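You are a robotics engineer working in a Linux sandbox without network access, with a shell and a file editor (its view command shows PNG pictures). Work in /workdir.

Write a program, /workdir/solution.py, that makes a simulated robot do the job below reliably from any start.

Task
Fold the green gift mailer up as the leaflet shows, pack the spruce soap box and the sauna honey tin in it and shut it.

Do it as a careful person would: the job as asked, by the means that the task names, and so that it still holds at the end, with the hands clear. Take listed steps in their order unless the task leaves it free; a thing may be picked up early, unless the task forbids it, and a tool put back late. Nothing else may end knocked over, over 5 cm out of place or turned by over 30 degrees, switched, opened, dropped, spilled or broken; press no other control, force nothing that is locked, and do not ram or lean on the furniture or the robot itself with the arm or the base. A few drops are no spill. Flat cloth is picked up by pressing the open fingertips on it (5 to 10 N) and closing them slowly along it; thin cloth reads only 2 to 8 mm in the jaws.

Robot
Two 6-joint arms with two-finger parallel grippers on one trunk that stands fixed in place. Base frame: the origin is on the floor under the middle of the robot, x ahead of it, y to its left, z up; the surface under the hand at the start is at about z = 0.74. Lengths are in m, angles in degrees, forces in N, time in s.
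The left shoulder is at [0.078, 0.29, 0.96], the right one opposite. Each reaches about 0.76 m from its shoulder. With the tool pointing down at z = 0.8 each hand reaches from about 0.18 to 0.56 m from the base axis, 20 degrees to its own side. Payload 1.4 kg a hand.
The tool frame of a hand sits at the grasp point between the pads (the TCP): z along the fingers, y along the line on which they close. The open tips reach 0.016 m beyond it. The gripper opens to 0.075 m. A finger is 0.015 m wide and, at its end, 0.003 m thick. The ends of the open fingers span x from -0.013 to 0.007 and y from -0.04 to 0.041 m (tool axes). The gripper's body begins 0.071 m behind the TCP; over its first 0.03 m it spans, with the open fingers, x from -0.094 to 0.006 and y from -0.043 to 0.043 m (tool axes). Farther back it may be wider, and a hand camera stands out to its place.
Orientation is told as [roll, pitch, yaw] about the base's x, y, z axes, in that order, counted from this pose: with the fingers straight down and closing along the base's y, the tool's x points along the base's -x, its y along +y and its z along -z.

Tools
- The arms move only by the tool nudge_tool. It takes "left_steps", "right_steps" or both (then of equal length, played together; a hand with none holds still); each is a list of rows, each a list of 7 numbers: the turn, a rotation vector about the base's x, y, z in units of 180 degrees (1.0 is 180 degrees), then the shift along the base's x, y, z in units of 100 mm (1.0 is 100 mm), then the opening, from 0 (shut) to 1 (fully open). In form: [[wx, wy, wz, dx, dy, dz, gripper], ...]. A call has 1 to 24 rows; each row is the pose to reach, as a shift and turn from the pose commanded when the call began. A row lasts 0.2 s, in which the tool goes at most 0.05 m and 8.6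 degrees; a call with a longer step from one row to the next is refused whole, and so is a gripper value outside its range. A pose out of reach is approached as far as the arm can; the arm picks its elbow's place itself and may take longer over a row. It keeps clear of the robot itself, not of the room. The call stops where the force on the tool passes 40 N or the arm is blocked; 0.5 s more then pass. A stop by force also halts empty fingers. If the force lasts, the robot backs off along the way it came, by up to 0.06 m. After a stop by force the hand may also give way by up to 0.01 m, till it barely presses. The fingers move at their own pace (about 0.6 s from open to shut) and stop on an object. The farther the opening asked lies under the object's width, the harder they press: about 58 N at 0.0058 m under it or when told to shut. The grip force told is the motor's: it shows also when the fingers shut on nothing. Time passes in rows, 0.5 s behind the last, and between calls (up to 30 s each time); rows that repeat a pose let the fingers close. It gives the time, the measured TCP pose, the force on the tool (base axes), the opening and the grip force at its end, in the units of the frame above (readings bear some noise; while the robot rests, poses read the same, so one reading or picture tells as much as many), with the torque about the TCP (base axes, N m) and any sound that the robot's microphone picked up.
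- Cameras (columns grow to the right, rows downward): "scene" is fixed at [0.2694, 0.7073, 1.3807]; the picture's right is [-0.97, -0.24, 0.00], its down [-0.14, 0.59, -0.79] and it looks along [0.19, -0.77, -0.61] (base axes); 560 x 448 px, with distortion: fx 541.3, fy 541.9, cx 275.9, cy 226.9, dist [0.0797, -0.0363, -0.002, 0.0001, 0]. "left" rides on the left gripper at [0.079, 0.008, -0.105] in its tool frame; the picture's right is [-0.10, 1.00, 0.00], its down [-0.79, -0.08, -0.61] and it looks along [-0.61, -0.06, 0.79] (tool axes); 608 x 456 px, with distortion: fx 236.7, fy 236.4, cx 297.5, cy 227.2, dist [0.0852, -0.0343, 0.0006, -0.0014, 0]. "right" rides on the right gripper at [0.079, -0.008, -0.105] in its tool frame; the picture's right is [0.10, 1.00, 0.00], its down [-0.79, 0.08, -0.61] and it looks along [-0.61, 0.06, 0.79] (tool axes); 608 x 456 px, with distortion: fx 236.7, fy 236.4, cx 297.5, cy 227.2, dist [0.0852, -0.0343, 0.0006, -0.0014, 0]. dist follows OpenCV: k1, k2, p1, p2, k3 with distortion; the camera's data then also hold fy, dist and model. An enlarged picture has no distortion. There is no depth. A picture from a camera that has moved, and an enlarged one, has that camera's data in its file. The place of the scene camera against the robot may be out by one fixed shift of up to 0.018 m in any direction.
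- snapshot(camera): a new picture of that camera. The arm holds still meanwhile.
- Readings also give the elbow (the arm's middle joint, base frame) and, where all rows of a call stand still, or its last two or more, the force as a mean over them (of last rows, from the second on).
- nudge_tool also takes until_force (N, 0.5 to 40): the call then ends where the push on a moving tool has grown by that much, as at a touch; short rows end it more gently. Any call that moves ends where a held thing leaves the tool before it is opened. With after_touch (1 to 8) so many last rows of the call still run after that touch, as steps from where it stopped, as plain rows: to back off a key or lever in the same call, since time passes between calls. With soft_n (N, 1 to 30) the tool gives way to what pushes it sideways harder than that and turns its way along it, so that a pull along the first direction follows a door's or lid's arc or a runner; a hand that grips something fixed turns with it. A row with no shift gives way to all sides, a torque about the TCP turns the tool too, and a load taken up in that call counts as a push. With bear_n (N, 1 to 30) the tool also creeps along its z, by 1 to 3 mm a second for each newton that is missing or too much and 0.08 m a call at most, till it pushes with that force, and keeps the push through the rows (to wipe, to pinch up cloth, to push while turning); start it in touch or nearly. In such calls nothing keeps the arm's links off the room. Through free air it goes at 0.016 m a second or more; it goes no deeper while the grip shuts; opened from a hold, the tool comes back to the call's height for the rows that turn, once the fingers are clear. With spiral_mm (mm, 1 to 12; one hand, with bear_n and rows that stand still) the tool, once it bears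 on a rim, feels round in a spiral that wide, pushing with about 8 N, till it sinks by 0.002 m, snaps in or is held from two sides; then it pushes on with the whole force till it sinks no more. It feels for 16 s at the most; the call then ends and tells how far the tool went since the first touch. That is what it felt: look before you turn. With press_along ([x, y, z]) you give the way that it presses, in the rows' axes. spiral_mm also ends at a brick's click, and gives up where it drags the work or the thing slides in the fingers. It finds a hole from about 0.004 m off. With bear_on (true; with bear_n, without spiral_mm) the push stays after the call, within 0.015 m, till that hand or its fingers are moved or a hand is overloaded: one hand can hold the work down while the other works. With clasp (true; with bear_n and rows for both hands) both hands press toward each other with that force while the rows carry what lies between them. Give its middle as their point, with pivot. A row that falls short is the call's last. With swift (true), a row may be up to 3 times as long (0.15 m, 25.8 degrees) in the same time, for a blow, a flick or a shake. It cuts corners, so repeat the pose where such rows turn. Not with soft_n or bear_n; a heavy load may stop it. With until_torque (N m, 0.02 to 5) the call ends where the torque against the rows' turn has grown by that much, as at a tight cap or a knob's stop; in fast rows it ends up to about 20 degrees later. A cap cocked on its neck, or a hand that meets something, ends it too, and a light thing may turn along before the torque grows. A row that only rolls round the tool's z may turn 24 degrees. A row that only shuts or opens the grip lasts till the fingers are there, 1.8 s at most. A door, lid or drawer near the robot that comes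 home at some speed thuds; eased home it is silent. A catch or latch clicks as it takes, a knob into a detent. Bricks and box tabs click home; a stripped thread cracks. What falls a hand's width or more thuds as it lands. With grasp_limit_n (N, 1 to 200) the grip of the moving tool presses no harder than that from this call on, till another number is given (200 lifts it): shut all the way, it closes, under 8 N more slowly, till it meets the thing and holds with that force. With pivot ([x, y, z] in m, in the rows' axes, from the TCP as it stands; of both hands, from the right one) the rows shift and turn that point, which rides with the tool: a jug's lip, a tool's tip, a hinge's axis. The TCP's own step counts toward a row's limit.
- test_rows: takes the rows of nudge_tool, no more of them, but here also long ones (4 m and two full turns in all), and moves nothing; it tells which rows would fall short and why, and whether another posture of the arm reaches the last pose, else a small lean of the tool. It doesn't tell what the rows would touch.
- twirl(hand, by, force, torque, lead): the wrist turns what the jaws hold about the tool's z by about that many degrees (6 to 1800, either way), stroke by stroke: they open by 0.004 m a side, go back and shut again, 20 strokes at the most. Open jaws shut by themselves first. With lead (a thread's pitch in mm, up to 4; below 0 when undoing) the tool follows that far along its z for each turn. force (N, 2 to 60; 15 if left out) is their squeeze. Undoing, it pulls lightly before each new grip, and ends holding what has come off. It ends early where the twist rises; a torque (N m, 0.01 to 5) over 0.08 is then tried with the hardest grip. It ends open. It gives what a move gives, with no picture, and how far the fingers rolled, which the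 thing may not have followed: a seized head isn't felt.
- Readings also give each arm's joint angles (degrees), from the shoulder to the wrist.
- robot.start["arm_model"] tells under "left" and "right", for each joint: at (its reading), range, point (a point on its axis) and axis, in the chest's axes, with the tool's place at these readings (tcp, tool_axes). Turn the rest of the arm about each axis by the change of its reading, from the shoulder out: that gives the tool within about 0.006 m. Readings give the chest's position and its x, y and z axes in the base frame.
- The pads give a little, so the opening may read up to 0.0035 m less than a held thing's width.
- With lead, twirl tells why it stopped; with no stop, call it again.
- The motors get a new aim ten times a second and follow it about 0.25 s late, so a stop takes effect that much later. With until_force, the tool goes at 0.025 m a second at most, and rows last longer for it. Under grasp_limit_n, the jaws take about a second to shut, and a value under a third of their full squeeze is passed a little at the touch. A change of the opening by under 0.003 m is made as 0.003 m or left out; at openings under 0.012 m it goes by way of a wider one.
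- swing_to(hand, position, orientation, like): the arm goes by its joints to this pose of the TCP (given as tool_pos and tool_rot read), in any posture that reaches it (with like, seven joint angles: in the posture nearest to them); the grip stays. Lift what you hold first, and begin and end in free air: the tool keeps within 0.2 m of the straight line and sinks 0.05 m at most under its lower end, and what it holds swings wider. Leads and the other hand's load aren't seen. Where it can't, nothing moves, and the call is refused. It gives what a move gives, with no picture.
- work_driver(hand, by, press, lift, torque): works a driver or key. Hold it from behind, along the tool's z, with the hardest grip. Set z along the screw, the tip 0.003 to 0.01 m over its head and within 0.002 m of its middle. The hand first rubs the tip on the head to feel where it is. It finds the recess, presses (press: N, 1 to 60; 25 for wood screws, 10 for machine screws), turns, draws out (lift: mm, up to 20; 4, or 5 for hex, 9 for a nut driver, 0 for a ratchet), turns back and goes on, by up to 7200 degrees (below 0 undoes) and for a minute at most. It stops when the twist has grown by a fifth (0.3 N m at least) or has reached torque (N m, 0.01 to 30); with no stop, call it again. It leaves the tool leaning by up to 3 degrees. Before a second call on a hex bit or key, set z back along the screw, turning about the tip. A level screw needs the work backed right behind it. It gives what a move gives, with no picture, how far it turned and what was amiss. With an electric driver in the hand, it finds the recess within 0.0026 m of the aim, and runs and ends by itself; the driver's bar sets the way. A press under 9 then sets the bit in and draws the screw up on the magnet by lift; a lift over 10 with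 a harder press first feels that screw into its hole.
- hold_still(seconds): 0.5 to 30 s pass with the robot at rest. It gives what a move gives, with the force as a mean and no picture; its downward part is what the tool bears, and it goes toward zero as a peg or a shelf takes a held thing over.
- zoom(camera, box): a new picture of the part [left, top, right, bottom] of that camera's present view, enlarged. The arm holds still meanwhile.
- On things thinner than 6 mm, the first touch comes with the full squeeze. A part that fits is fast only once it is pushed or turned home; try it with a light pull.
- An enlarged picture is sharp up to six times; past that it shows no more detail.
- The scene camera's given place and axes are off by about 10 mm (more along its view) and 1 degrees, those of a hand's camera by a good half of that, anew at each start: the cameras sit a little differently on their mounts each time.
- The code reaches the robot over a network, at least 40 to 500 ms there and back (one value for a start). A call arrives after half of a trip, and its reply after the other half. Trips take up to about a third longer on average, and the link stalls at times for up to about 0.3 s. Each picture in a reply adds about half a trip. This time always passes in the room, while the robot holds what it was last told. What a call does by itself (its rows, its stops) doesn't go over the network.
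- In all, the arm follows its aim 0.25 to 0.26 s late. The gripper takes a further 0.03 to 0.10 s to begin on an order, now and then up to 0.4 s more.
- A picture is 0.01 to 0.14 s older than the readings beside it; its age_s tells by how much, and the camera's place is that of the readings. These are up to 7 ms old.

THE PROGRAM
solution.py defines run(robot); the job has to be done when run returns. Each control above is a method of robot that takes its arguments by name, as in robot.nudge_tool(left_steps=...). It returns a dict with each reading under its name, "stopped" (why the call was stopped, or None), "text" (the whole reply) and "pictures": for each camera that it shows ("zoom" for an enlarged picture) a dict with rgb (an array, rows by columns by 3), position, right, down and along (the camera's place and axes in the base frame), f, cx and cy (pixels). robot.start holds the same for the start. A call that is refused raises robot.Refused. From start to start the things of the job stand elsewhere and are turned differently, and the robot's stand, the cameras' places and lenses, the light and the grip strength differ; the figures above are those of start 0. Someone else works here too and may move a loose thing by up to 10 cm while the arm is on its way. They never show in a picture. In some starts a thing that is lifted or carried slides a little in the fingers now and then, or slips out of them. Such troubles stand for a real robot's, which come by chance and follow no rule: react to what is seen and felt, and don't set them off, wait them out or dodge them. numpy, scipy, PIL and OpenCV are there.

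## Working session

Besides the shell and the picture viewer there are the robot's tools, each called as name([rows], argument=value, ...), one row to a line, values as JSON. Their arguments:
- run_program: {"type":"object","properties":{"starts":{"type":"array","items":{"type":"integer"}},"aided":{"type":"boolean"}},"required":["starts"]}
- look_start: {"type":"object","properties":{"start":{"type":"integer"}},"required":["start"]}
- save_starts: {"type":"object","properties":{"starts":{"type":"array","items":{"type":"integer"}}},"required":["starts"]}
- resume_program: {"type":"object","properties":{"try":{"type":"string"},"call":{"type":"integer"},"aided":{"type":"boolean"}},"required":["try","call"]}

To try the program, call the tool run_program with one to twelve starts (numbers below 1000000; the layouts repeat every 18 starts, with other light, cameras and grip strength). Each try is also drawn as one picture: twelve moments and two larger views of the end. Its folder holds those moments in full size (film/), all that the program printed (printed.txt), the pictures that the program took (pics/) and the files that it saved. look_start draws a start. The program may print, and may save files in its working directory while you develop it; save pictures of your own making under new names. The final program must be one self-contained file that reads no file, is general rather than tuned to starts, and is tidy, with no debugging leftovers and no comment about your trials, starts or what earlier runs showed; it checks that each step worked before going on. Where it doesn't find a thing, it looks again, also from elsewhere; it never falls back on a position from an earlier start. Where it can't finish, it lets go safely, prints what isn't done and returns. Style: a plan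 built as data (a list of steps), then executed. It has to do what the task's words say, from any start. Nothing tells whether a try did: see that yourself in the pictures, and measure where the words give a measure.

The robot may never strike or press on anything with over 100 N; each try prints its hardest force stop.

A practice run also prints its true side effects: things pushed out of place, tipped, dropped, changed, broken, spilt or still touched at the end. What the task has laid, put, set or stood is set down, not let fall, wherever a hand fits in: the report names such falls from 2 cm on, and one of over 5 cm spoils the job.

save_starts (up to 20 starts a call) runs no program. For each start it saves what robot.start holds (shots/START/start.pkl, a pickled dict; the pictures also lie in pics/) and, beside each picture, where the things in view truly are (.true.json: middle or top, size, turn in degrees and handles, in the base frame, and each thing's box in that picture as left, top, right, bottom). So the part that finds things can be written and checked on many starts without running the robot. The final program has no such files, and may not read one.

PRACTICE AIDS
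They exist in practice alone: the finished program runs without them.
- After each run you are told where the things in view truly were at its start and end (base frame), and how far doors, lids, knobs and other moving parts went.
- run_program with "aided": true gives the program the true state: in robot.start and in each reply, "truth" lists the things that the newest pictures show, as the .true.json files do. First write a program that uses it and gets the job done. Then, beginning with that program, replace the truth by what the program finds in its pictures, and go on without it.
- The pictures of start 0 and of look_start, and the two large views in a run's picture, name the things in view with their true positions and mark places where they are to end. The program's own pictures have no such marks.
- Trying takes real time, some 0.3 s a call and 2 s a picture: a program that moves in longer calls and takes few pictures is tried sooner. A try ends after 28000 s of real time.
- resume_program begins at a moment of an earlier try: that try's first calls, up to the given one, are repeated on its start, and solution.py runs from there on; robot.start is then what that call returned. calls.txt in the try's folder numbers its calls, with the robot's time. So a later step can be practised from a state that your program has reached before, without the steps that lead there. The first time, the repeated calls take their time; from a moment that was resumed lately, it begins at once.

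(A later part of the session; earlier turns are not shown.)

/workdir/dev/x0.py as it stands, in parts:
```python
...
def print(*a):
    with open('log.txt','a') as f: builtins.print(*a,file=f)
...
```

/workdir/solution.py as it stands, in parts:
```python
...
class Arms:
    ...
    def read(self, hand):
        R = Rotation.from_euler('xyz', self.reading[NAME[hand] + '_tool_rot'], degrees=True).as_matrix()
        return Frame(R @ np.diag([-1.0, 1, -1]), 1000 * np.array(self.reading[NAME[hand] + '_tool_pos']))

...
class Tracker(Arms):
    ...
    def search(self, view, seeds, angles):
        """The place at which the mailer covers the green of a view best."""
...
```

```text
truly, parts that move: green gift mailer front wall turns from 90 (shut) to 0 (open) degrees: 0 at the start, 0 to 161.7 on the way, 89.4 at the end; green gift mailer right front ear turns from 90 (shut) to 0 (open) degrees: -0 at the start, -69.2 to 172 on the way, 89.5 at the end; green gift mailer right outer wall turns from 90 (shut) to 0 (open) degrees: -0 at the start, -0 to 90.5 on the way, 89.5 at the end; green gift mailer back wall turns from 90 (shut) to 0 (open) degrees: -0 at the start, -0 to 162.4 on the way, 91 at the end; green gift mailer right wall top turns from 90 (shut) to 0 (open) degrees: 0 at the start, -0.2 to 99.2 on the way, 88.8 at the end; green gift mailer left front ear turns from 90 (shut) to 0 (open) degrees: -0 at the start, -69.2 to 172 on the way, 89.7 at the end; green gift mailer left outer wall turns from 90 (shut) to 0 (open) degrees: -0 at the start, -0 to 90.6 on the way, 89.6 at the end; green gift mailer right back ear turns from 90 (shut) to 0 (open) degrees: 0 at the start, -72.7 to 172 on the way, 89.5 at the end
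The mailer is folded, packed and shut.

start 126: the program ran to its end; ended at 587 s after 422 calls; force stops 0; side effects: none; picture: runs/116_start126/film.png
truly, at the start (base frame, m): green gift mailer middle [0.276, -0.104, 0.741], turned -76.0 degrees; spruce soap box middle [0.388, 0.231, 0.753], turned 119.0 degrees; green gift mailer inside top [0.28, -0.103, 0.743], turned -76.0 degrees; sauna honey tin middle [0.304, 0.191, 0.753], turned 109.0 degrees; green gift mailer back wall middle [0.358, -0.084, 0.741], turned to -0.0 degrees (shut 90.0, open 0.0); green gift mailer right back ear middle [0.383, -0.19, 0.741], turned to 0.0 degrees (shut 90.0, open 0.0); green gift mailer right outer wall middle [0.305, -0.22, 0.741], turned to -0.0 degrees (shut 90.0, open 0.0); green gift mailer front wall middle [0.194, -0.124, 0.741], turned to 0.0 degrees (shut 90.0, open 0.0); green gift mailer lid middle [0.439, -0.064, 0.741], turned to -0.0 degrees (shut 90.0, open 0.0); green gift mailer left back ear middle [0.331, 0.021, 0.741], turned to 0.0 degrees (shut 90.0, open 0.0); green gift mailer right wall top middle [0.313, -0.253, 0.741], turned to 0.0 degrees (shut 90.0, open 0.0); green gift mailer left outer wall middle [0.248, 0.011, 0.741], turned to -0.0 degrees (shut 90.0, open 0.0); green gift mailer right front ear middle [0.221, -0.23, 0.741], turned to -0.0 degrees (shut 90.0, open 0.0); green gift mailer right lid wing middle [0.463, -0.161, 0.741], turned to 0.0 degrees (shut 90.0, open 0.0); green gift mailer right inner wall middle [0.321, -0.285, 0.741], turned to 0.0 degrees (shut 90.0, open 0.0); green gift mailer left front ear middle [0.169, -0.019, 0.741], turned to -0.0 degrees (shut 90.0, open 0.0)
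truly, at the end (base frame, m): green gift mailer middle [0.392, -0.067, 0.741], turned -100.0 degrees; spruce soap box middle [0.399, -0.099, 0.752], turned 169.0 degrees; green gift mailer inside top [0.396, -0.067, 0.743], turned -100.0 degrees; sauna honey tin middle [0.4, -0.03, 0.752], turned 151.0 degrees; green gift mailer right wall top middle [0.377, -0.15, 0.802], turned to 90.5 degrees (shut 90.0, open 0.0); green gift mailer right outer wall middle [0.377, -0.154, 0.772], turned to 89.5 degrees (shut 90.0, open 0.0); green gift mailer right lid wing middle [0.38, -0.141, 0.778], turned to 92.8 degrees (shut 90.0, open 0.0); green gift mailer right inner wall middle [0.378, -0.147, 0.772], turned to 88.8 degrees (shut 90.0, open 0.0); small order tray middle [0.353, 0.213, 0.745], turned 118.0 degrees; green gift mailer left wall top middle [0.407, 0.017, 0.802], turned to 92.7 degrees (shut 90.0, open 0.0); green gift mailer lid middle [0.393, -0.067, 0.8], turned to 91.5 degrees (shut 90.0, open 0.0); green gift mailer left outer wall middle [0.408, 0.021, 0.772], turned to 89.6 degrees (shut 90.0, open 0.0); green gift mailer left inner wall middle [0.406, 0.014, 0.772], turned to 86.6 degrees (shut 90.0, open 0.0); green gift mailer left lid wing middle [0.407, 0.008, 0.778], turned to 92.1 degrees (shut 90.0, open 0.0); green gift mailer tuck flap middle [0.342, -0.058, 0.771], turned to 88.1 degrees (shut 90.0, open 0.0); green gift mailer front wall middle [0.339, -0.057, 0.772], turned to 89.4 degrees (shut 90.0, open 0.0)
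truly, parts that move: green gift mailer back wall turns from 90 (shut) to 0 (open) degrees: -0 at the start, -0 to 160.8 on the way, 91 at the end; green gift mailer right back ear turns from 90 (shut) to 0 (open) degrees: 0 at the start, -65.3 to 172 on the way, 89.5 at the end; green gift mailer right outer wall turns from 90 (shut) to 0 (open) degrees: -0 at the start, -0 to 90.5 on the way, 89.5 at the end; green gift mailer front wall turns from 90 (shut) to 0 (open) degrees: 0 at the start, 0 to 162.3 on the way, 89.4 at the end; green gift mailer lid turns from 90 (shut) to 0 (open) degrees: -0 at the start, -9.4 to 91.5 on the way, 91.5 at the end; green gift mailer left back ear turns from 90 (shut) to 0 (open) degrees: 0 at the start, -65.3 to 172 on the way, 89.5 at the end; green gift mailer right wall top turns from 90 (shut) to 0 (open) degrees: 0 at the start, -0.2 to 99.7 on the way, 90.5 at the end; green gift mailer left outer wall turns from 90 (shut) to 0 (open) degrees: -0 at the start, -0.1 to 90.5 on the way, 89.6 at the end
The mailer is folded, packed and shut.

start 127: the program ran to its end; ended at 607 s after 434 calls; force stops 0; side effects: none; picture: runs/116_start127/film.png
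truly, at the start (base frame, m): green gift mailer middle [0.377, -0.184, 0.741], turned -67.0 degrees; spruce soap box middle [0.517, 0.134, 0.753], turned 101.0 degrees; green gift mailer inside top [0.381, -0.182, 0.743], turned -67.0 degrees; sauna honey tin middle [0.425, 0.122, 0.753], turned 91.0 degrees; green gift mailer front wall middle [0.3, -0.217, 0.741], turned to 0.0 degrees (shut 90.0, open 0.0); green gift mailer right front ear middle [0.343, -0.316, 0.741], turned to -0.0 degrees (shut 90.0, open 0.0); green gift mailer right outer wall middle [0.423, -0.294, 0.741], turned to -0.0 degrees (shut 90.0, open 0.0); green gift mailer left front ear middle [0.258, -0.116, 0.741], turned to -0.0 degrees (shut 90.0, open 0.0); green gift mailer back wall middle [0.455, -0.151, 0.741], turned to -0.0 degrees (shut 90.0, open 0.0); green gift mailer left outer wall middle [0.331, -0.074, 0.741], turned to -0.0 degrees (shut 90.0, open 0.0); green gift mailer right wall top middle [0.436, -0.325, 0.741], turned to 0.0 degrees (shut 90.0, open 0.0); green gift mailer right back ear middle [0.496, -0.252, 0.741], turned to 0.0 degrees (shut 90.0, open 0.0); green gift mailer left wall top middle [0.318, -0.043, 0.741], turned to 0.0 degrees (shut 90.0, open 0.0); green gift mailer right inner wall middle [0.449, -0.356, 0.741], turned to 0.0 degrees (shut 90.0, open 0.0); green gift mailer left back ear middle [0.412, -0.052, 0.741], turned to 0.0 degrees (shut 90.0, open 0.0); green gift mailer left inner wall middle [0.305, -0.012, 0.741], turned to 0.0 degrees (shut 90.0, open 0.0)
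truly, at the end (base frame, m): green gift mailer middle [0.382, -0.054, 0.741], turned -97.0 degrees; spruce soap box middle [0.389, -0.089, 0.752], turned 172.0 degrees; green gift mailer inside top [0.386, -0.055, 0.743], turned -97.0 degrees; sauna honey tin middle [0.388, -0.02, 0.752], turned 106.0 degrees; green gift mailer right wall top middle [0.372, -0.139, 0.803], turned to 90.0 degrees (shut 90.0, open 0.0); green gift mailer right outer wall middle [0.371, -0.142, 0.772], turned to 89.5 degrees (shut 90.0, open 0.0); green gift mailer right lid wing middle [0.374, -0.13, 0.778], turned to 92.8 degrees (shut 90.0, open 0.0); green gift mailer right inner wall middle [0.372, -0.135, 0.773], turned to 89.3 degrees (shut 90.0, open 0.0); green gift mailer lid middle [0.383, -0.054, 0.8], turned to 91.5 degrees (shut 90.0, open 0.0); green gift mailer left wall top middle [0.392, 0.03, 0.803], turned to 82.9 degrees (shut 90.0, open 0.0); green gift mailer tuck flap middle [0.331, -0.048, 0.771], turned to 88.1 degrees (shut 90.0, open 0.0); green gift mailer front wall middle [0.328, -0.048, 0.772], turned to 89.4 degrees (shut 90.0, open 0.0); small order tray middle [0.473, 0.129, 0.745], turned 97.0 degrees; green gift mailer left outer wall middle [0.393, 0.034, 0.772], turned to 89.6 degrees (shut 90.0, open 0.0); green gift mailer back wall middle [0.435, -0.061, 0.772], turned to 91.1 degrees (shut 90.0, open 0.0); green gift mailer left inner wall middle [0.392, 0.027, 0.773], turned to 96.3 degrees (shut 90.0, open 0.0)
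truly, parts that move: green gift mailer front wall turns from 90 (shut) to 0 (open) degrees: 0 at the start, 0 to 159.1 on the way, 89.4 at the end; green gift mailer right front ear turns from 90 (shut) to 0 (open) degrees: -0 at the start, -56.9 to 172 on the way, 89.5 at the end; green gift mailer right outer wall turns from 90 (shut) to 0 (open) degrees: -0 at the start, -0 to 90.5 on the way, 89.5 at the end; green gift mailer left front ear turns from 90 (shut) to 0 (open) degrees: -0 at the start, -56.9 to 172 on the way, 89.5 at the end; green gift mailer back wall turns from 90 (shut) to 0 (open) degrees: -0 at the start, -0 to 157.7 on the way, 91.1 at the end; green gift mailer left outer wall turns from 90 (shut) to 0 (open) degrees: -0 at the start, -0.1 to 90.6 on the way, 89.6 at the end; green gift mailer right wall top turns from 90 (shut) to 0 (open) degrees: 0 at the start, -0.2 to 99.2 on the way, 90 at the end; green gift mailer right back ear turns from 90 (shut) to 0 (open) degrees: 0 at the start, -54.9 to 172 on the way, 89.5 at the end
The mailer is folded, packed and shut.

start 128: the program ran to its end; ended at 600 s after 468 calls; force stops 0; side effects: none; picture: runs/116_start128/film.png
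truly, at the start (base frame, m): green gift mailer middle [0.302, -0.144, 0.741], turned -89.0 degrees; spruce soap box middle [0.436, 0.164, 0.753], turned 46.0 degrees; green gift mailer inside top [0.306, -0.144, 0.743], turned -89.0 degrees; sauna honey tin middle [0.374, 0.233, 0.753], turned 36.0 degrees; green gift mailer front wall middle [0.218, -0.146, 0.741], turned to -0.0 degrees (shut 90.0, open 0.0); water jug middle [0.485, 0.72, 0.912], turned -70.0 degrees; green gift mailer back wall middle [0.387, -0.142, 0.741], turned to -0.0 degrees (shut 90.0, open 0.0); green gift mailer left outer wall middle [0.299, -0.025, 0.741], turned to -0.0 degrees (shut 90.0, open 0.0); green gift mailer right outer wall middle [0.305, -0.263, 0.741], turned to -0.0 degrees (shut 90.0, open 0.0); green gift mailer left front ear middle [0.216, -0.038, 0.741], turned to -0.0 degrees (shut 90.0, open 0.0); green gift mailer right front ear middle [0.222, -0.255, 0.741], turned to -0.0 degrees (shut 90.0, open 0.0); green gift mailer left back ear middle [0.382, -0.033, 0.741], turned to 0.0 degrees (shut 90.0, open 0.0); green gift mailer right back ear middle [0.388, -0.251, 0.741], turned to 0.0 degrees (shut 90.0, open 0.0); green gift mailer left wall top middle [0.298, 0.009, 0.741], turned to 0.0 degrees (shut 90.0, open 0.0); green gift mailer right wall top middle [0.306, -0.297, 0.741], turned to 0.0 degrees (shut 90.0, open 0.0); green gift mailer lid middle [0.469, -0.14, 0.741], turned to -0.0 degrees (shut 90.0, open 0.0)
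truly, at the end (base frame, m): green gift mailer middle [0.383, -0.061, 0.741], turned -96.0 degrees; spruce soap box middle [0.39, -0.101, 0.752], turned -7.0 degrees; green gift mailer inside top [0.387, -0.062, 0.743], turned -96.0 degrees; sauna honey tin middle [0.387, -0.028, 0.752], turned 40.0 degrees; green gift mailer right wall top middle [0.374, -0.146, 0.803], turned to 89.5 degrees (shut 90.0, open 0.0); green gift mailer right outer wall middle [0.374, -0.149, 0.772], turned to 89.5 degrees (shut 90.0, open 0.0); green gift mailer right lid wing middle [0.376, -0.136, 0.778], turned to 93.3 degrees (shut 90.0, open 0.0); green gift mailer right inner wall middle [0.375, -0.142, 0.773], turned to 89.8 degrees (shut 90.0, open 0.0); small order tray middle [0.406, 0.197, 0.745], turned 42.0 degrees; green gift mailer lid middle [0.384, -0.061, 0.8], turned to 91.5 degrees (shut 90.0, open 0.0); green gift mailer left wall top middle [0.392, 0.024, 0.802], turned to 92.1 degrees (shut 90.0, open 0.0); green gift mailer left outer wall middle [0.393, 0.027, 0.772], turned to 89.6 degrees (shut 90.0, open 0.0); green gift mailer tuck flap middle [0.332, -0.056, 0.771], turned to 88.1 degrees (shut 90.0, open 0.0); green gift mailer front wall middle [0.329, -0.055, 0.772], turned to 89.3 degrees (shut 90.0, open 0.0); green gift mailer left inner wall middle [0.392, 0.02, 0.772], turned to 87.2 degrees (shut 90.0, open 0.0); green gift mailer back wall middle [0.436, -0.067, 0.772], turned to 91.0 degrees (shut 90.0, open 0.0)
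truly, parts that move: green gift mailer front wall turns from 90 (shut) to 0 (open) degrees: -0 at the start, -0 to 157.3 on the way, 89.3 at the end; green gift mailer back wall turns from 90 (shut) to 0 (open) degrees: -0 at the start, -0 to 161.8 on the way, 91 at the end; green gift mailer left outer wall turns from 90 (shut) to 0 (open) degrees: -0 at the start, -0.1 to 90.5 on the way, 89.6 at the end; green gift mailer right outer wall turns from 90 (shut) to 0 (open) degrees: -0 at the start, -0 to 90.4 on the way, 89.5 at the end; green gift mailer left front ear turns from 90 (shut) to 0 (open) degrees: -0 at the start, -50.7 to 172 on the way, 89.5 at the end; green gift mailer right front ear turns from 90 (shut) to 0 (open) degrees: -0 at the start, -50.7 to 172 on the way, 89.5 at the end; green gift mailer left back ear turns from 90 (shut) to 0 (open) degrees: 0 at the start, -69.9 to 172 on the way, 89.5 at the end; green gift mailer right back ear turns from 90 (shut) to 0 (open) degrees: 0 at the start, -69.9 to 172 on the way, 89.5 at the end
Trouble in the step "fold the right wing of the lid": the right wing has not come round to the lid.
The mailer is folded, packed and shut.

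start 129: the program ran to its end; ended at 582 s after 453 calls; force stops 0; side effects: none; picture: runs/116_start129/film.png
truly, at the start (base frame, m): green gift mailer middle [0.271, -0.176, 0.741], turned -124.0 degrees; spruce soap box middle [0.436, 0.217, 0.753], turned 150.0 degrees; green gift mailer inside top [0.275, -0.178, 0.743], turned -124.0 degrees; sauna honey tin middle [0.383, 0.141, 0.753], turned 140.0 degrees; green gift mailer back wall middle [0.342, -0.223, 0.741], turned to -0.0 degrees (shut 90.0, open 0.0); green gift mailer left back ear middle [0.401, -0.132, 0.741], turned to 0.0 degrees (shut 90.0, open 0.0); green gift mailer lid middle [0.41, -0.269, 0.741], turned to -0.0 degrees (shut 90.0, open 0.0); green gift mailer left outer wall middle [0.338, -0.077, 0.741], turned to -0.0 degrees (shut 90.0, open 0.0); green gift mailer left lid wing middle [0.466, -0.187, 0.741], turned to 0.0 degrees (shut 90.0, open 0.0); green gift mailer left inner wall middle [0.375, -0.021, 0.741], turned to 0.0 degrees (shut 90.0, open 0.0); small order tray middle [0.41, 0.18, 0.745], turned 146.0 degrees; green gift mailer left front ear middle [0.263, -0.039, 0.741], turned to -0.0 degrees (shut 90.0, open 0.0); green gift mailer right back ear middle [0.28, -0.312, 0.741], turned to 0.0 degrees (shut 90.0, open 0.0); green gift mailer left wall top middle [0.357, -0.049, 0.741], turned to 0.0 degrees (shut 90.0, open 0.0); green gift mailer front wall middle [0.201, -0.129, 0.741], turned to 0.0 degrees (shut 90.0, open 0.0); green gift mailer right lid wing middle [0.355, -0.352, 0.741], turned to 0.0 degrees (shut 90.0, open 0.0)
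truly, at the end (base frame, m): green gift mailer middle [0.386, -0.063, 0.741], turned -99.0 degrees; spruce soap box middle [0.393, -0.099, 0.752], turned 171.0 degrees; green gift mailer inside top [0.39, -0.064, 0.743], turned -99.0 degrees; sauna honey tin middle [0.392, -0.03, 0.752], turned 156.0 degrees; green gift mailer right wall top middle [0.373, -0.147, 0.803], turned to 89.6 degrees (shut 90.0, open 0.0); green gift mailer right outer wall middle [0.372, -0.15, 0.772], turned to 89.5 degrees (shut 90.0, open 0.0); green gift mailer right lid wing middle [0.375, -0.139, 0.778], turned to 91.0 degrees (shut 90.0, open 0.0); green gift mailer right inner wall middle [0.373, -0.143, 0.773], turned to 89.7 degrees (shut 90.0, open 0.0); small order tray middle [0.41, 0.18, 0.745], turned 146.0 degrees; green gift mailer lid middle [0.387, -0.063, 0.8], turned to 91.5 degrees (shut 90.0, open 0.0); green gift mailer left wall top middle [0.4, 0.021, 0.803], turned to 85.4 degrees (shut 90.0, open 0.0); green gift mailer left outer wall middle [0.4, 0.025, 0.772], turned to 89.6 degrees (shut 90.0, open 0.0); green gift mailer tuck flap middle [0.335, -0.055, 0.771], turned to 88.1 degrees (shut 90.0, open 0.0); green gift mailer front wall middle [0.333, -0.054, 0.772], turned to 89.4 degrees (shut 90.0, open 0.0); green gift mailer left inner wall middle [0.399, 0.017, 0.773], turned to 93.9 degrees (shut 90.0, open 0.0); green gift mailer left lid wing middle [0.399, 0.012, 0.778], turned to 92.7 degrees (shut 90.0, open 0.0)
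truly, parts that move: green gift mailer back wall turns from 90 (shut) to 0 (open) degrees: -0 at the start, -0.1 to 161 on the way, 91 at the end; green gift mailer left back ear turns from 90 (shut) to 0 (open) degrees: 0 at the start, -65.7 to 171.4 on the way, 89.5 at the end; green gift mailer lid turns from 90 (shut) to 0 (open) degrees: -0 at the start, -10.8 to 91.5 on the way, 91.5 at the end; green gift mailer left outer wall turns from 90 (shut) to 0 (open) degrees: -0 at the start, -0.1 to 90.5 on the way, 89.6 at the end; green gift mailer left lid wing turns from 90 (shut) to 0 (open) degrees: 0 at the start, -0.9 to 172 on the way, 92.7 at the end; green gift mailer left inner wall turns from 90 (shut) to 0 (open) degrees: 0 at the start, 0 to 110.6 on the way, 93.9 at the end; green gift mailer left front ear turns from 90 (shut) to 0 (open) degrees: -0 at the start, -56.5 to 172 on the way, 89.5 at the end; green gift mailer right back ear turns from 90 (shut) to 0 (open) degrees: 0 at the start, -65.7 to 172 on the way, 89.5 at the end
The mailer is folded, packed and shut.
```

```bash
cd /workdir/dev; cp ../solution.py final_116.py; cp -r src src_116; python3 - <<'P'
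import ast,re
s=open('/workdir/solution.py').read()
t=ast.parse(s)
names=set()
for n in ast.walk(t):
    if isinstance(n,(ast.FunctionDef,ast.ClassDef)): names.add(n.name)
    if isinstance(n,ast.Name) and isinstance(n.ctx,ast.Store): names.add(n.id)
    if isinstance(n,ast.Attribute) and isinstance(n.ctx,ast.Store): names.add(n.attr)
    if isinstance(n,(ast.Import,ast.ImportFrom)):
        for a in n.names: names.add(a.asname or a.name)
print([n for n in names if len(re.findall(r'\b'+re.escape(n)+r'\b',s))<2])
print([l for l in s.splitlines() if re.search(r'open\(|truth|pickle|\.save|print\(|start \d|trial|earlier',l)])
P
head -30 ../solution.py
```

```text
['__call__', 'run', '__matmul__']
['            print(f\'Trouble in the step "{what}": {trouble}.\')', "            print('Not done: ' + '; '.join(what for what, *_ in PLAN[number:]) + '.')", "    print('The mailer is folded, packed and shut.')"]
"""Folds the green gift mailer up, packs the spruce soap box and the sauna honey tin in it and shuts it."""
import re

import cv2
import numpy as np
from scipy.optimize import least_squares
from scipy.spatial.transform import Rotation

# Lengths are in mm, angles in degrees and forces in N. The mailer's own axes are
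# U (from the front wall to the lid), V (to its left) and UP, from the middle of its base.
U, V, UP = np.eye(3)
LEFT, RIGHT = 1, -1
NAME = {LEFT: 'left', RIGHT: 'right'}
TABLE = 740.0
BACKWARD, OUTWARD, FRONTWARD = 0, 90, 180


def vec(*a):
    return np.array(a, float)


def unit(v):
    return np.asarray(v, float) / np.linalg.norm(v)


def sin(a):
    return np.sin(np.radians(a))


def cos(a):
```

View /workdir/runs/116_start128/film.png

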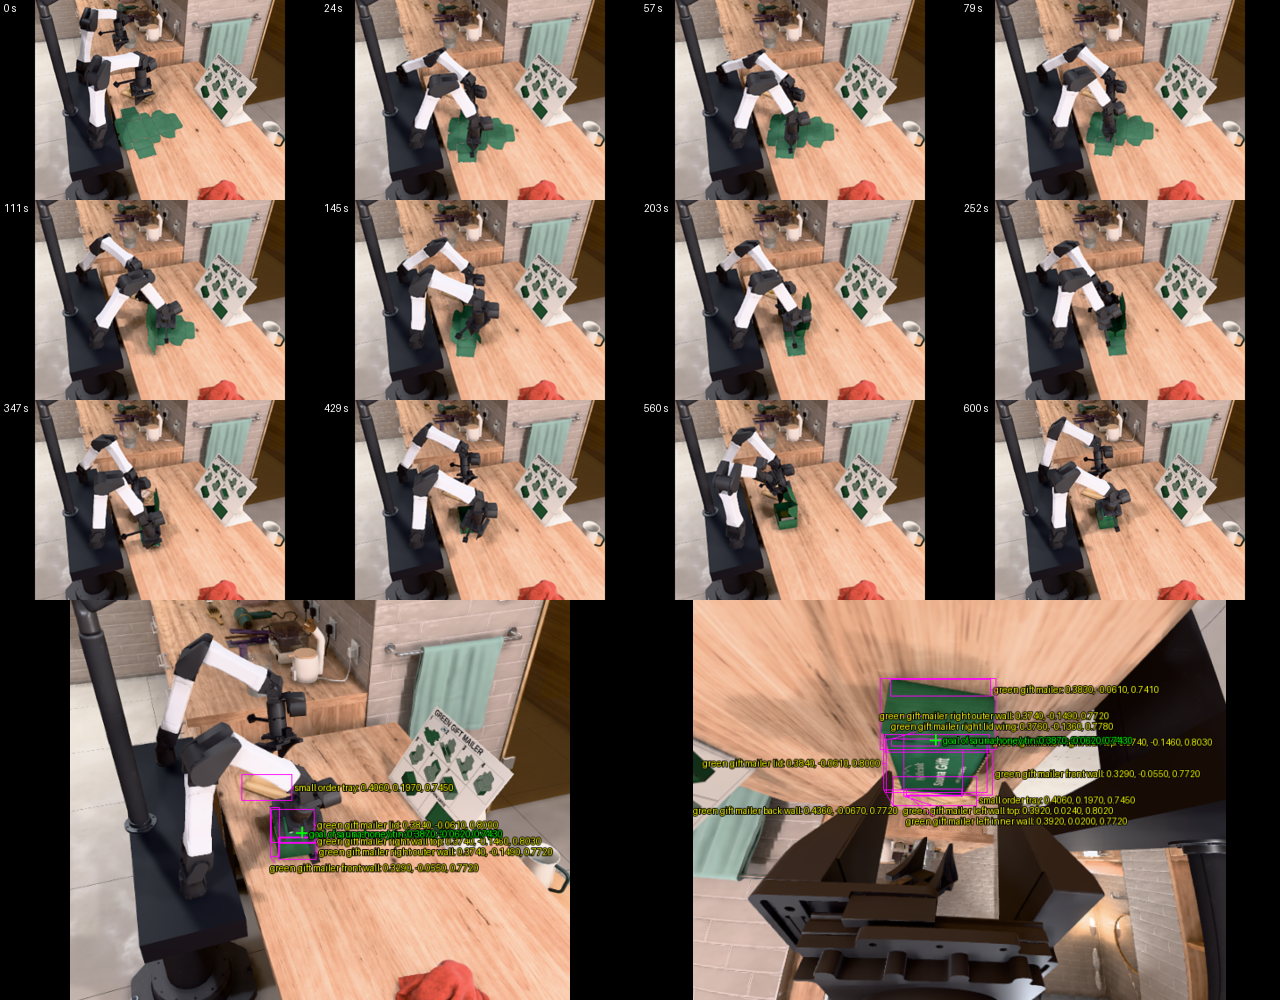

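run_program(starts=[112,113,114,115,116,117,136,139,143,145,146,161])

```text
start 112: the program ran to its end; ended at 745 s after 476 calls; force stops 0; side effects: none; picture: runs/117_start112/film.png
truly, at the start (base frame, m): green gift mailer middle [0.295, -0.153, 0.741], turned -62.0 degrees; spruce soap box middle [0.368, 0.132, 0.753], turned -5.0 degrees; green gift mailer inside top [0.299, -0.152, 0.743], turned -62.0 degrees; sauna honey tin middle [0.383, 0.223, 0.753], turned -15.0 degrees; green gift mailer back wall middle [0.37, -0.114, 0.741], turned to -0.0 degrees (shut 90.0, open 0.0); green gift mailer right back ear middle [0.42, -0.21, 0.741], turned to 0.0 degrees (shut 90.0, open 0.0); small order tray middle [0.375, 0.176, 0.745], turned -9.0 degrees; green gift mailer right outer wall middle [0.352, -0.258, 0.741], turned to -0.0 degrees (shut 90.0, open 0.0); green gift mailer lid middle [0.443, -0.075, 0.741], turned to -0.0 degrees (shut 90.0, open 0.0); green gift mailer right wall top middle [0.367, -0.288, 0.741], turned to 0.0 degrees (shut 90.0, open 0.0); green gift mailer left lid wing middle [0.397, 0.013, 0.741], turned to 0.0 degrees (shut 90.0, open 0.0); green gift mailer right lid wing middle [0.49, -0.162, 0.741], turned to 0.0 degrees (shut 90.0, open 0.0); green gift mailer left back ear middle [0.318, -0.018, 0.741], turned to 0.0 degrees (shut 90.0, open 0.0); green gift mailer front wall middle [0.221, -0.193, 0.741], turned to 0.0 degrees (shut 90.0, open 0.0); green gift mailer left inner wall middle [0.208, 0.011, 0.741], turned to 0.0 degrees (shut 90.0, open 0.0); green gift mailer right front ear middle [0.273, -0.289, 0.741], turned to -0.0 degrees (shut 90.0, open 0.0)
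truly, at the end (base frame, m): green gift mailer middle [0.411, -0.061, 0.741], turned -96.0 degrees; spruce soap box middle [0.418, -0.097, 0.752], turned -7.0 degrees; green gift mailer inside top [0.415, -0.061, 0.743], turned -96.0 degrees; sauna honey tin middle [0.415, -0.028, 0.752], turned 6.0 degrees; green gift mailer right wall top middle [0.402, -0.145, 0.802], turned to 91.2 degrees (shut 90.0, open 0.0); green gift mailer right outer wall middle [0.401, -0.149, 0.772], turned to 89.6 degrees (shut 90.0, open 0.0); green gift mailer right lid wing middle [0.404, -0.137, 0.778], turned to 91.6 degrees (shut 90.0, open 0.0); green gift mailer right inner wall middle [0.402, -0.141, 0.772], turned to 88.1 degrees (shut 90.0, open 0.0); small order tray middle [0.375, 0.176, 0.745], turned -9.0 degrees; green gift mailer lid middle [0.412, -0.061, 0.8], turned to 91.5 degrees (shut 90.0, open 0.0); green gift mailer left wall top middle [0.421, 0.024, 0.802], turned to 93.0 degrees (shut 90.0, open 0.0); green gift mailer left outer wall middle [0.421, 0.027, 0.772], turned to 89.6 degrees (shut 90.0, open 0.0); green gift mailer tuck flap middle [0.36, -0.055, 0.771], turned to 88.1 degrees (shut 90.0, open 0.0); green gift mailer front wall middle [0.357, -0.054, 0.772], turned to 89.3 degrees (shut 90.0, open 0.0); green gift mailer left inner wall middle [0.42, 0.02, 0.772], turned to 86.3 degrees (shut 90.0, open 0.0); green gift mailer left lid wing middle [0.421, 0.014, 0.778], turned to 93.8 degrees (shut 90.0, open 0.0)
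truly, parts that move: green gift mailer back wall turns from 90 (shut) to 0 (open) degrees: -0 at the start, -0 to 161.7 on the way, 91.1 at the end; green gift mailer right back ear turns from 90 (shut) to 0 (open) degrees: 0 at the start, -69.1 to 172 on the way, 89.5 at the end; green gift mailer right outer wall turns from 90 (shut) to 0 (open) degrees: -0 at the start, -0 to 90.5 on the way, 89.6 at the end; green gift mailer lid turns from 90 (shut) to 0 (open) degrees: -0 at the start, -11 to 91.5 on the way, 91.5 at the end; green gift mailer right wall top turns from 90 (shut) to 0 (open) degrees: 0 at the start, -0.3 to 99.8 on the way, 91.2 at the end; green gift mailer left lid wing turns from 90 (shut) to 0 (open) degrees: 0 at the start, 0 to 172 on the way, 93.8 at the end; green gift mailer right lid wing turns from 90 (shut) to 0 (open) degrees: 0 at the start, 0 to 172 on the way, 91.6 at the end; green gift mailer left back ear turns from 90 (shut) to 0 (open) degrees: 0 at the start, -69.1 to 172 on the way, 89.5 at the end
The mailer is folded, packed and shut.

start 113: the program ran to its end; ended at 570 s after 447 calls; force stops 0; side effects: none; picture: runs/117_start113/film.png
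truly, at the start (base frame, m): green gift mailer middle [0.277, -0.071, 0.741], turned -64.0 degrees; spruce soap box middle [0.413, 0.25, 0.753], turned 34.0 degrees; green gift mailer inside top [0.28, -0.069, 0.743], turned -64.0 degrees; sauna honey tin middle [0.367, 0.331, 0.753], turned 24.0 degrees; green gift mailer left outer wall middle [0.225, 0.037, 0.741], turned to -0.0 degrees (shut 90.0, open 0.0); green gift mailer back wall middle [0.353, -0.034, 0.741], turned to -0.0 degrees (shut 90.0, open 0.0); green gift mailer left back ear middle [0.305, 0.063, 0.741], turned to 0.0 degrees (shut 90.0, open 0.0); small order tray middle [0.391, 0.289, 0.745], turned 30.0 degrees; green gift mailer left wall top middle [0.211, 0.067, 0.741], turned to 0.0 degrees (shut 90.0, open 0.0); green gift mailer front wall middle [0.201, -0.107, 0.741], turned to 0.0 degrees (shut 90.0, open 0.0); green gift mailer left front ear middle [0.155, -0.008, 0.741], turned to -0.0 degrees (shut 90.0, open 0.0); green gift mailer left inner wall middle [0.196, 0.097, 0.741], turned to 0.0 degrees (shut 90.0, open 0.0); green gift mailer left lid wing middle [0.385, 0.092, 0.741], turned to 0.0 degrees (shut 90.0, open 0.0); green gift mailer lid middle [0.428, 0.002, 0.741], turned to -0.0 degrees (shut 90.0, open 0.0); green gift mailer right outer wall middle [0.328, -0.178, 0.741], turned to -0.0 degrees (shut 90.0, open 0.0); green gift mailer right back ear middle [0.399, -0.133, 0.741], turned to 0.0 degrees (shut 90.0, open 0.0)
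truly, at the end (base frame, m): green gift mailer middle [0.383, -0.058, 0.741], turned -96.0 degrees; spruce soap box middle [0.391, -0.096, 0.752], turned -7.0 degrees; green gift mailer inside top [0.387, -0.058, 0.743], turned -96.0 degrees; sauna honey tin middle [0.391, -0.029, 0.752], turned 11.0 degrees; green gift mailer right wall top middle [0.374, -0.142, 0.803], turned to 89.1 degrees (shut 90.0, open 0.0); green gift mailer right outer wall middle [0.373, -0.146, 0.772], turned to 89.5 degrees (shut 90.0, open 0.0); green gift mailer right lid wing middle [0.376, -0.134, 0.778], turned to 89.9 degrees (shut 90.0, open 0.0); green gift mailer right inner wall middle [0.374, -0.139, 0.773], turned to 90.3 degrees (shut 90.0, open 0.0); green gift mailer left wall top middle [0.393, 0.027, 0.803], turned to 89.0 degrees (shut 90.0, open 0.0); green gift mailer lid middle [0.384, -0.058, 0.8], turned to 91.5 degrees (shut 90.0, open 0.0); green gift mailer left outer wall middle [0.393, 0.03, 0.772], turned to 89.5 degrees (shut 90.0, open 0.0); green gift mailer left inner wall middle [0.392, 0.023, 0.773], turned to 90.3 degrees (shut 90.0, open 0.0); green gift mailer left lid wing middle [0.393, 0.017, 0.778], turned to 93.5 degrees (shut 90.0, open 0.0); green gift mailer tuck flap middle [0.332, -0.052, 0.771], turned to 88.1 degrees (shut 90.0, open 0.0); green gift mailer front wall middle [0.329, -0.052, 0.772], turned to 89.4 degrees (shut 90.0, open 0.0); small order tray middle [0.391, 0.289, 0.745], turned 30.0 degrees
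truly, parts that move: green gift mailer left outer wall turns from 90 (shut) to 0 (open) degrees: -0 at the start, -0.1 to 90.4 on the way, 89.5 at the end; green gift mailer back wall turns from 90 (shut) to 0 (open) degrees: -0 at the start, -0 to 162.4 on the way, 91 at the end; green gift mailer left back ear turns from 90 (shut) to 0 (open) degrees: 0 at the start, -72.6 to 172 on the way, 89.5 at the end; green gift mailer left wall top turns from 90 (shut) to 0 (open) degrees: 0 at the start, -0.2 to 99.3 on the way, 89 at the end; green gift mailer front wall turns from 90 (shut) to 0 (open) degrees: 0 at the start, 0 to 158 on the way, 89.4 at the end; green gift mailer left front ear turns from 90 (shut) to 0 (open) degrees: -0 at the start, -52.3 to 172 on the way, 89.5 at the end; green gift mailer left inner wall turns from 90 (shut) to 0 (open) degrees: 0 at the start, 0 to 111.1 on the way, 90.3 at the end; green gift mailer left lid wing turns from 90 (shut) to 0 (open) degrees: 0 at the start, -0.6 to 172 on the way, 93.5 at the end
The mailer is folded, packed and shut.

start 114: the program ran to its end; ended at 616 s after 471 calls; force stops 0; side effects: none; picture: runs/117_start114/film.png
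truly, at the start (base frame, m): green gift mailer middle [0.256, -0.075, 0.741], turned -86.0 degrees; spruce soap box middle [0.312, 0.234, 0.753], turned 23.0 degrees; green gift mailer inside top [0.26, -0.075, 0.743], turned -86.0 degrees; sauna honey tin middle [0.282, 0.322, 0.753], turned 13.0 degrees; green gift mailer back wall middle [0.34, -0.069, 0.741], turned to -0.0 degrees (shut 90.0, open 0.0); green gift mailer front wall middle [0.172, -0.082, 0.741], turned to 0.0 degrees (shut 90.0, open 0.0); small order tray middle [0.297, 0.277, 0.745], turned 19.0 degrees; green gift mailer left outer wall middle [0.247, 0.043, 0.741], turned to -0.0 degrees (shut 90.0, open 0.0); green gift mailer left back ear middle [0.33, 0.039, 0.741], turned to 0.0 degrees (shut 90.0, open 0.0); green gift mailer right outer wall middle [0.265, -0.194, 0.741], turned to -0.0 degrees (shut 90.0, open 0.0); green gift mailer left front ear middle [0.164, 0.027, 0.741], turned to -0.0 degrees (shut 90.0, open 0.0); green gift mailer left wall top middle [0.244, 0.077, 0.741], turned to 0.0 degrees (shut 90.0, open 0.0); green gift mailer right back ear middle [0.347, -0.178, 0.741], turned to 0.0 degrees (shut 90.0, open 0.0); green gift mailer lid middle [0.423, -0.063, 0.741], turned to -0.0 degrees (shut 90.0, open 0.0); green gift mailer right front ear middle [0.181, -0.19, 0.741], turned to -0.0 degrees (shut 90.0, open 0.0); green gift mailer right wall top middle [0.267, -0.228, 0.741], turned to 0.0 degrees (shut 90.0, open 0.0)
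truly, at the end (base frame, m): green gift mailer middle [0.401, -0.065, 0.741], turned -100.0 degrees; spruce soap box middle [0.406, -0.102, 0.752], turned -9.0 degrees; green gift mailer inside top [0.405, -0.066, 0.743], turned -100.0 degrees; sauna honey tin middle [0.409, -0.026, 0.752], turned 69.0 degrees; green gift mailer right wall top middle [0.387, -0.149, 0.803], turned to 88.9 degrees (shut 90.0, open 0.0); green gift mailer right outer wall middle [0.387, -0.152, 0.772], turned to 89.5 degrees (shut 90.0, open 0.0); green gift mailer right lid wing middle [0.39, -0.141, 0.778], turned to 90.3 degrees (shut 90.0, open 0.0); green gift mailer right inner wall middle [0.388, -0.145, 0.773], turned to 90.4 degrees (shut 90.0, open 0.0); green gift mailer left wall top middle [0.416, 0.019, 0.803], turned to 90.0 degrees (shut 90.0, open 0.0); green gift mailer lid middle [0.402, -0.065, 0.8], turned to 91.5 degrees (shut 90.0, open 0.0); green gift mailer left outer wall middle [0.416, 0.022, 0.772], turned to 89.5 degrees (shut 90.0, open 0.0); green gift mailer left inner wall middle [0.415, 0.015, 0.773], turned to 89.3 degrees (shut 90.0, open 0.0); green gift mailer left lid wing middle [0.415, 0.011, 0.778], turned to 89.9 degrees (shut 90.0, open 0.0); green gift mailer tuck flap middle [0.351, -0.056, 0.771], turned to 88.1 degrees (shut 90.0, open 0.0); green gift mailer front wall middle [0.348, -0.056, 0.772], turned to 89.4 degrees (shut 90.0, open 0.0); green gift mailer back wall middle [0.454, -0.074, 0.772], turned to 91.0 degrees (shut 90.0, open 0.0)
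truly, parts that move: green gift mailer back wall turns from 90 (shut) to 0 (open) degrees: -0 at the start, -0 to 156.7 on the way, 91 at the end; green gift mailer front wall turns from 90 (shut) to 0 (open) degrees: 0 at the start, 0 to 156.1 on the way, 89.4 at the end; green gift mailer left outer wall turns from 90 (shut) to 0 (open) degrees: -0 at the start, -0 to 90.6 on the way, 89.5 at the end; green gift mailer left back ear turns from 90 (shut) to 0 (open) degrees: 0 at the start, -49.5 to 172 on the way, 89.5 at the end; green gift mailer right outer wall turns from 90 (shut) to 0 (open) degrees: -0 at the start, -0 to 90.4 on the way, 89.5 at the end; green gift mailer left front ear turns from 90 (shut) to 0 (open) degrees: -0 at the start, -46.8 to 172 on the way, 89.5 at the end; green gift mailer left wall top turns from 90 (shut) to 0 (open) degrees: 0 at the start, -0.3 to 99.3 on the way, 90 at the end; green gift mailer right back ear turns from 90 (shut) to 0 (open) degrees: 0 at the start, -49.5 to 172 on the way, 89.5 at the end
Trouble in the step "pack the spruce soap box": the spruce soap box has left the jaws.
Trouble in the step "pack the sauna honey tin": the sauna honey tin is not in the jaws.
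The mailer is folded, packed and shut.

start 115: the program ran to its end; ended at 699 s after 418 calls; force stops 0; side effects: none; picture: runs/117_start115/film.png
truly, at the start (base frame, m): green gift mailer middle [0.251, -0.125, 0.741], turned -80.0 degrees; spruce soap box middle [0.311, 0.267, 0.753], turned -80.0 degrees; green gift mailer inside top [0.255, -0.125, 0.743], turned -80.0 degrees; sauna honey tin middle [0.403, 0.278, 0.753], turned -90.0 degrees; green gift mailer left outer wall middle [0.23, -0.008, 0.741], turned to -0.0 degrees (shut 90.0, open 0.0); green gift mailer left back ear middle [0.314, -0.004, 0.741], turned to 0.0 degrees (shut 90.0, open 0.0); green gift mailer back wall middle [0.334, -0.11, 0.741], turned to -0.0 degrees (shut 90.0, open 0.0); green gift mailer left wall top middle [0.224, 0.025, 0.741], turned to 0.0 degrees (shut 90.0, open 0.0); green gift mailer left front ear middle [0.15, -0.033, 0.741], turned to -0.0 degrees (shut 90.0, open 0.0); green gift mailer left inner wall middle [0.218, 0.058, 0.741], turned to 0.0 degrees (shut 90.0, open 0.0); green gift mailer front wall middle [0.168, -0.14, 0.741], turned to -0.0 degrees (shut 90.0, open 0.0); green gift mailer left lid wing middle [0.399, 0.002, 0.741], turned to 0.0 degrees (shut 90.0, open 0.0); green gift mailer lid middle [0.416, -0.096, 0.741], turned to -0.0 degrees (shut 90.0, open 0.0); green gift mailer right back ear middle [0.352, -0.218, 0.741], turned to 0.0 degrees (shut 90.0, open 0.0); green gift mailer right outer wall middle [0.272, -0.243, 0.741], turned to -0.0 degrees (shut 90.0, open 0.0); green gift mailer right front ear middle [0.189, -0.247, 0.741], turned to -0.0 degrees (shut 90.0, open 0.0)
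truly, at the end (base frame, m): green gift mailer middle [0.392, -0.06, 0.741], turned -97.0 degrees; spruce soap box middle [0.4, -0.093, 0.752], turned -8.0 degrees; green gift mailer inside top [0.396, -0.06, 0.743], turned -97.0 degrees; sauna honey tin middle [0.396, -0.024, 0.752], turned -93.0 degrees; green gift mailer right wall top middle [0.382, -0.144, 0.803], turned to 86.7 degrees (shut 90.0, open 0.0); green gift mailer right outer wall middle [0.382, -0.148, 0.772], turned to 89.6 degrees (shut 90.0, open 0.0); green gift mailer right lid wing middle [0.384, -0.135, 0.778], turned to 92.6 degrees (shut 90.0, open 0.0); green gift mailer right inner wall middle [0.382, -0.141, 0.773], turned to 92.6 degrees (shut 90.0, open 0.0); green gift mailer lid middle [0.392, -0.06, 0.8], turned to 91.5 degrees (shut 90.0, open 0.0); green gift mailer left wall top middle [0.402, 0.025, 0.802], turned to 91.4 degrees (shut 90.0, open 0.0); green gift mailer tuck flap middle [0.341, -0.054, 0.771], turned to 88.1 degrees (shut 90.0, open 0.0); green gift mailer front wall middle [0.338, -0.054, 0.772], turned to 89.4 degrees (shut 90.0, open 0.0); small order tray middle [0.356, 0.272, 0.745], turned -84.0 degrees; green gift mailer left outer wall middle [0.402, 0.028, 0.772], turned to 89.6 degrees (shut 90.0, open 0.0); green gift mailer back wall middle [0.445, -0.066, 0.772], turned to 91.0 degrees (shut 90.0, open 0.0); green gift mailer left inner wall middle [0.401, 0.021, 0.772], turned to 87.9 degrees (shut 90.0, open 0.0)
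truly, parts that move: green gift mailer left outer wall turns from 90 (shut) to 0 (open) degrees: -0 at the start, -0 to 90.5 on the way, 89.6 at the end; green gift mailer left back ear turns from 90 (shut) to 0 (open) degrees: 0 at the start, -46.6 to 172 on the way, 89.5 at the end; green gift mailer back wall turns from 90 (shut) to 0 (open) degrees: -0 at the start, -0 to 155.2 on the way, 91 at the end; green gift mailer left wall top turns from 90 (shut) to 0 (open) degrees: 0 at the start, -0.3 to 99.3 on the way, 91.4 at the end; green gift mailer left front ear turns from 90 (shut) to 0 (open) degrees: -0 at the start, -67.7 to 172 on the way, 89.5 at the end; green gift mailer left inner wall turns from 90 (shut) to 0 (open) degrees: 0 at the start, 0 to 110.9 on the way, 87.9 at the end; green gift mailer front wall turns from 90 (shut) to 0 (open) degrees: -0 at the start, -0 to 162 on the way, 89.4 at the end; green gift mailer left lid wing turns from 90 (shut) to 0 (open) degrees: 0 at the start, 0 to 172 on the way, 94.1 at the end
The mailer is folded, packed and shut.

start 116: the program ran to its end; ended at 568 s after 403 calls; force stops 0; side effects: none; picture: runs/117_start116/film.png
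truly, at the start (base frame, m): green gift mailer middle [0.216, -0.218, 0.741], turned -102.0 degrees; spruce soap box middle [0.29, 0.154, 0.753], turned -40.0 degrees; green gift mailer inside top [0.22, -0.219, 0.743], turned -102.0 degrees; sauna honey tin middle [0.355, 0.221, 0.753], turned -50.0 degrees; green gift mailer left inner wall middle [0.255, -0.036, 0.741], turned to 0.0 degrees (shut 90.0, open 0.0); green gift mailer left wall top middle [0.248, -0.069, 0.741], turned to 0.0 degrees (shut 90.0, open 0.0); small order tray middle [0.322, 0.186, 0.745], turned -44.0 degrees; green gift mailer left outer wall middle [0.241, -0.102, 0.741], turned to -0.0 degrees (shut 90.0, open 0.0); green gift mailer back wall middle [0.299, -0.236, 0.741], turned to -0.0 degrees (shut 90.0, open 0.0); green gift mailer lid middle [0.38, -0.254, 0.741], turned to -0.0 degrees (shut 90.0, open 0.0); green gift mailer left front ear middle [0.158, -0.094, 0.741], turned to -0.0 degrees (shut 90.0, open 0.0); green gift mailer left back ear middle [0.32, -0.13, 0.741], turned to 0.0 degrees (shut 90.0, open 0.0); green gift mailer right lid wing middle [0.359, -0.351, 0.741], turned to 0.0 degrees (shut 90.0, open 0.0); green gift mailer right back ear middle [0.274, -0.342, 0.741], turned to 0.0 degrees (shut 90.0, open 0.0); green gift mailer tuck flap middle [0.457, -0.271, 0.741], turned to -0.0 degrees (shut 90.0, open 0.0); green gift mailer left lid wing middle [0.401, -0.157, 0.741], turned to 0.0 degrees (shut 90.0, open 0.0)
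truly, at the end (base frame, m): green gift mailer middle [0.404, -0.063, 0.741], turned -98.0 degrees; spruce soap box middle [0.406, -0.098, 0.752], turned -4.0 degrees; green gift mailer inside top [0.408, -0.063, 0.743], turned -98.0 degrees; sauna honey tin middle [0.41, -0.027, 0.752], turned -43.0 degrees; green gift mailer right wall top middle [0.392, -0.147, 0.803], turned to 86.3 degrees (shut 90.0, open 0.0); green gift mailer right outer wall middle [0.391, -0.15, 0.772], turned to 89.6 degrees (shut 90.0, open 0.0); green gift mailer right lid wing middle [0.394, -0.139, 0.778], turned to 90.0 degrees (shut 90.0, open 0.0); green gift mailer right inner wall middle [0.392, -0.143, 0.773], turned to 93.0 degrees (shut 90.0, open 0.0); green gift mailer left wall top middle [0.416, 0.022, 0.803], turned to 82.2 degrees (shut 90.0, open 0.0); green gift mailer lid middle [0.404, -0.063, 0.8], turned to 91.5 degrees (shut 90.0, open 0.0); small order tray middle [0.322, 0.186, 0.745], turned -44.0 degrees; green gift mailer left outer wall middle [0.417, 0.025, 0.772], turned to 89.6 degrees (shut 90.0, open 0.0); green gift mailer tuck flap middle [0.353, -0.055, 0.771], turned to 88.1 degrees (shut 90.0, open 0.0); green gift mailer front wall middle [0.35, -0.055, 0.772], turned to 89.4 degrees (shut 90.0, open 0.0); green gift mailer left inner wall middle [0.416, 0.018, 0.773], turned to 97.1 degrees (shut 90.0, open 0.0); green gift mailer left lid wing middle [0.416, 0.012, 0.778], turned to 93.2 degrees (shut 90.0, open 0.0)
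truly, parts that move: green gift mailer left inner wall turns from 90 (shut) to 0 (open) degrees: 0 at the start, 0 to 110.6 on the way, 97.1 at the end; green gift mailer left wall top turns from 90 (shut) to 0 (open) degrees: 0 at the start, -0.3 to 99.3 on the way, 82.2 at the end; green gift mailer left outer wall turns from 90 (shut) to 0 (open) degrees: -0 at the start, -0 to 90.5 on the way, 89.6 at the end; green gift mailer back wall turns from 90 (shut) to 0 (open) degrees: -0 at the start, -0 to 158.6 on the way, 91.1 at the end; green gift mailer lid turns from 90 (shut) to 0 (open) degrees: -0 at the start, -8.6 to 91.5 on the way, 91.5 at the end; green gift mailer left front ear turns from 90 (shut) to 0 (open) degrees: -0 at the start, -60 to 172 on the way, 89.5 at the end; green gift mailer left back ear turns from 90 (shut) to 0 (open) degrees: 0 at the start, -56.3 to 172 on the way, 89.5 at the end; green gift mailer right lid wing turns from 90 (shut) to 0 (open) degrees: 0 at the start, 0 to 172 on the way, 90 at the end
The mailer is folded, packed and shut.

start 117: the program ran to its end; ended at 531 s after 423 calls; force stops 0; side effects: none; picture: runs/117_start117/film.png
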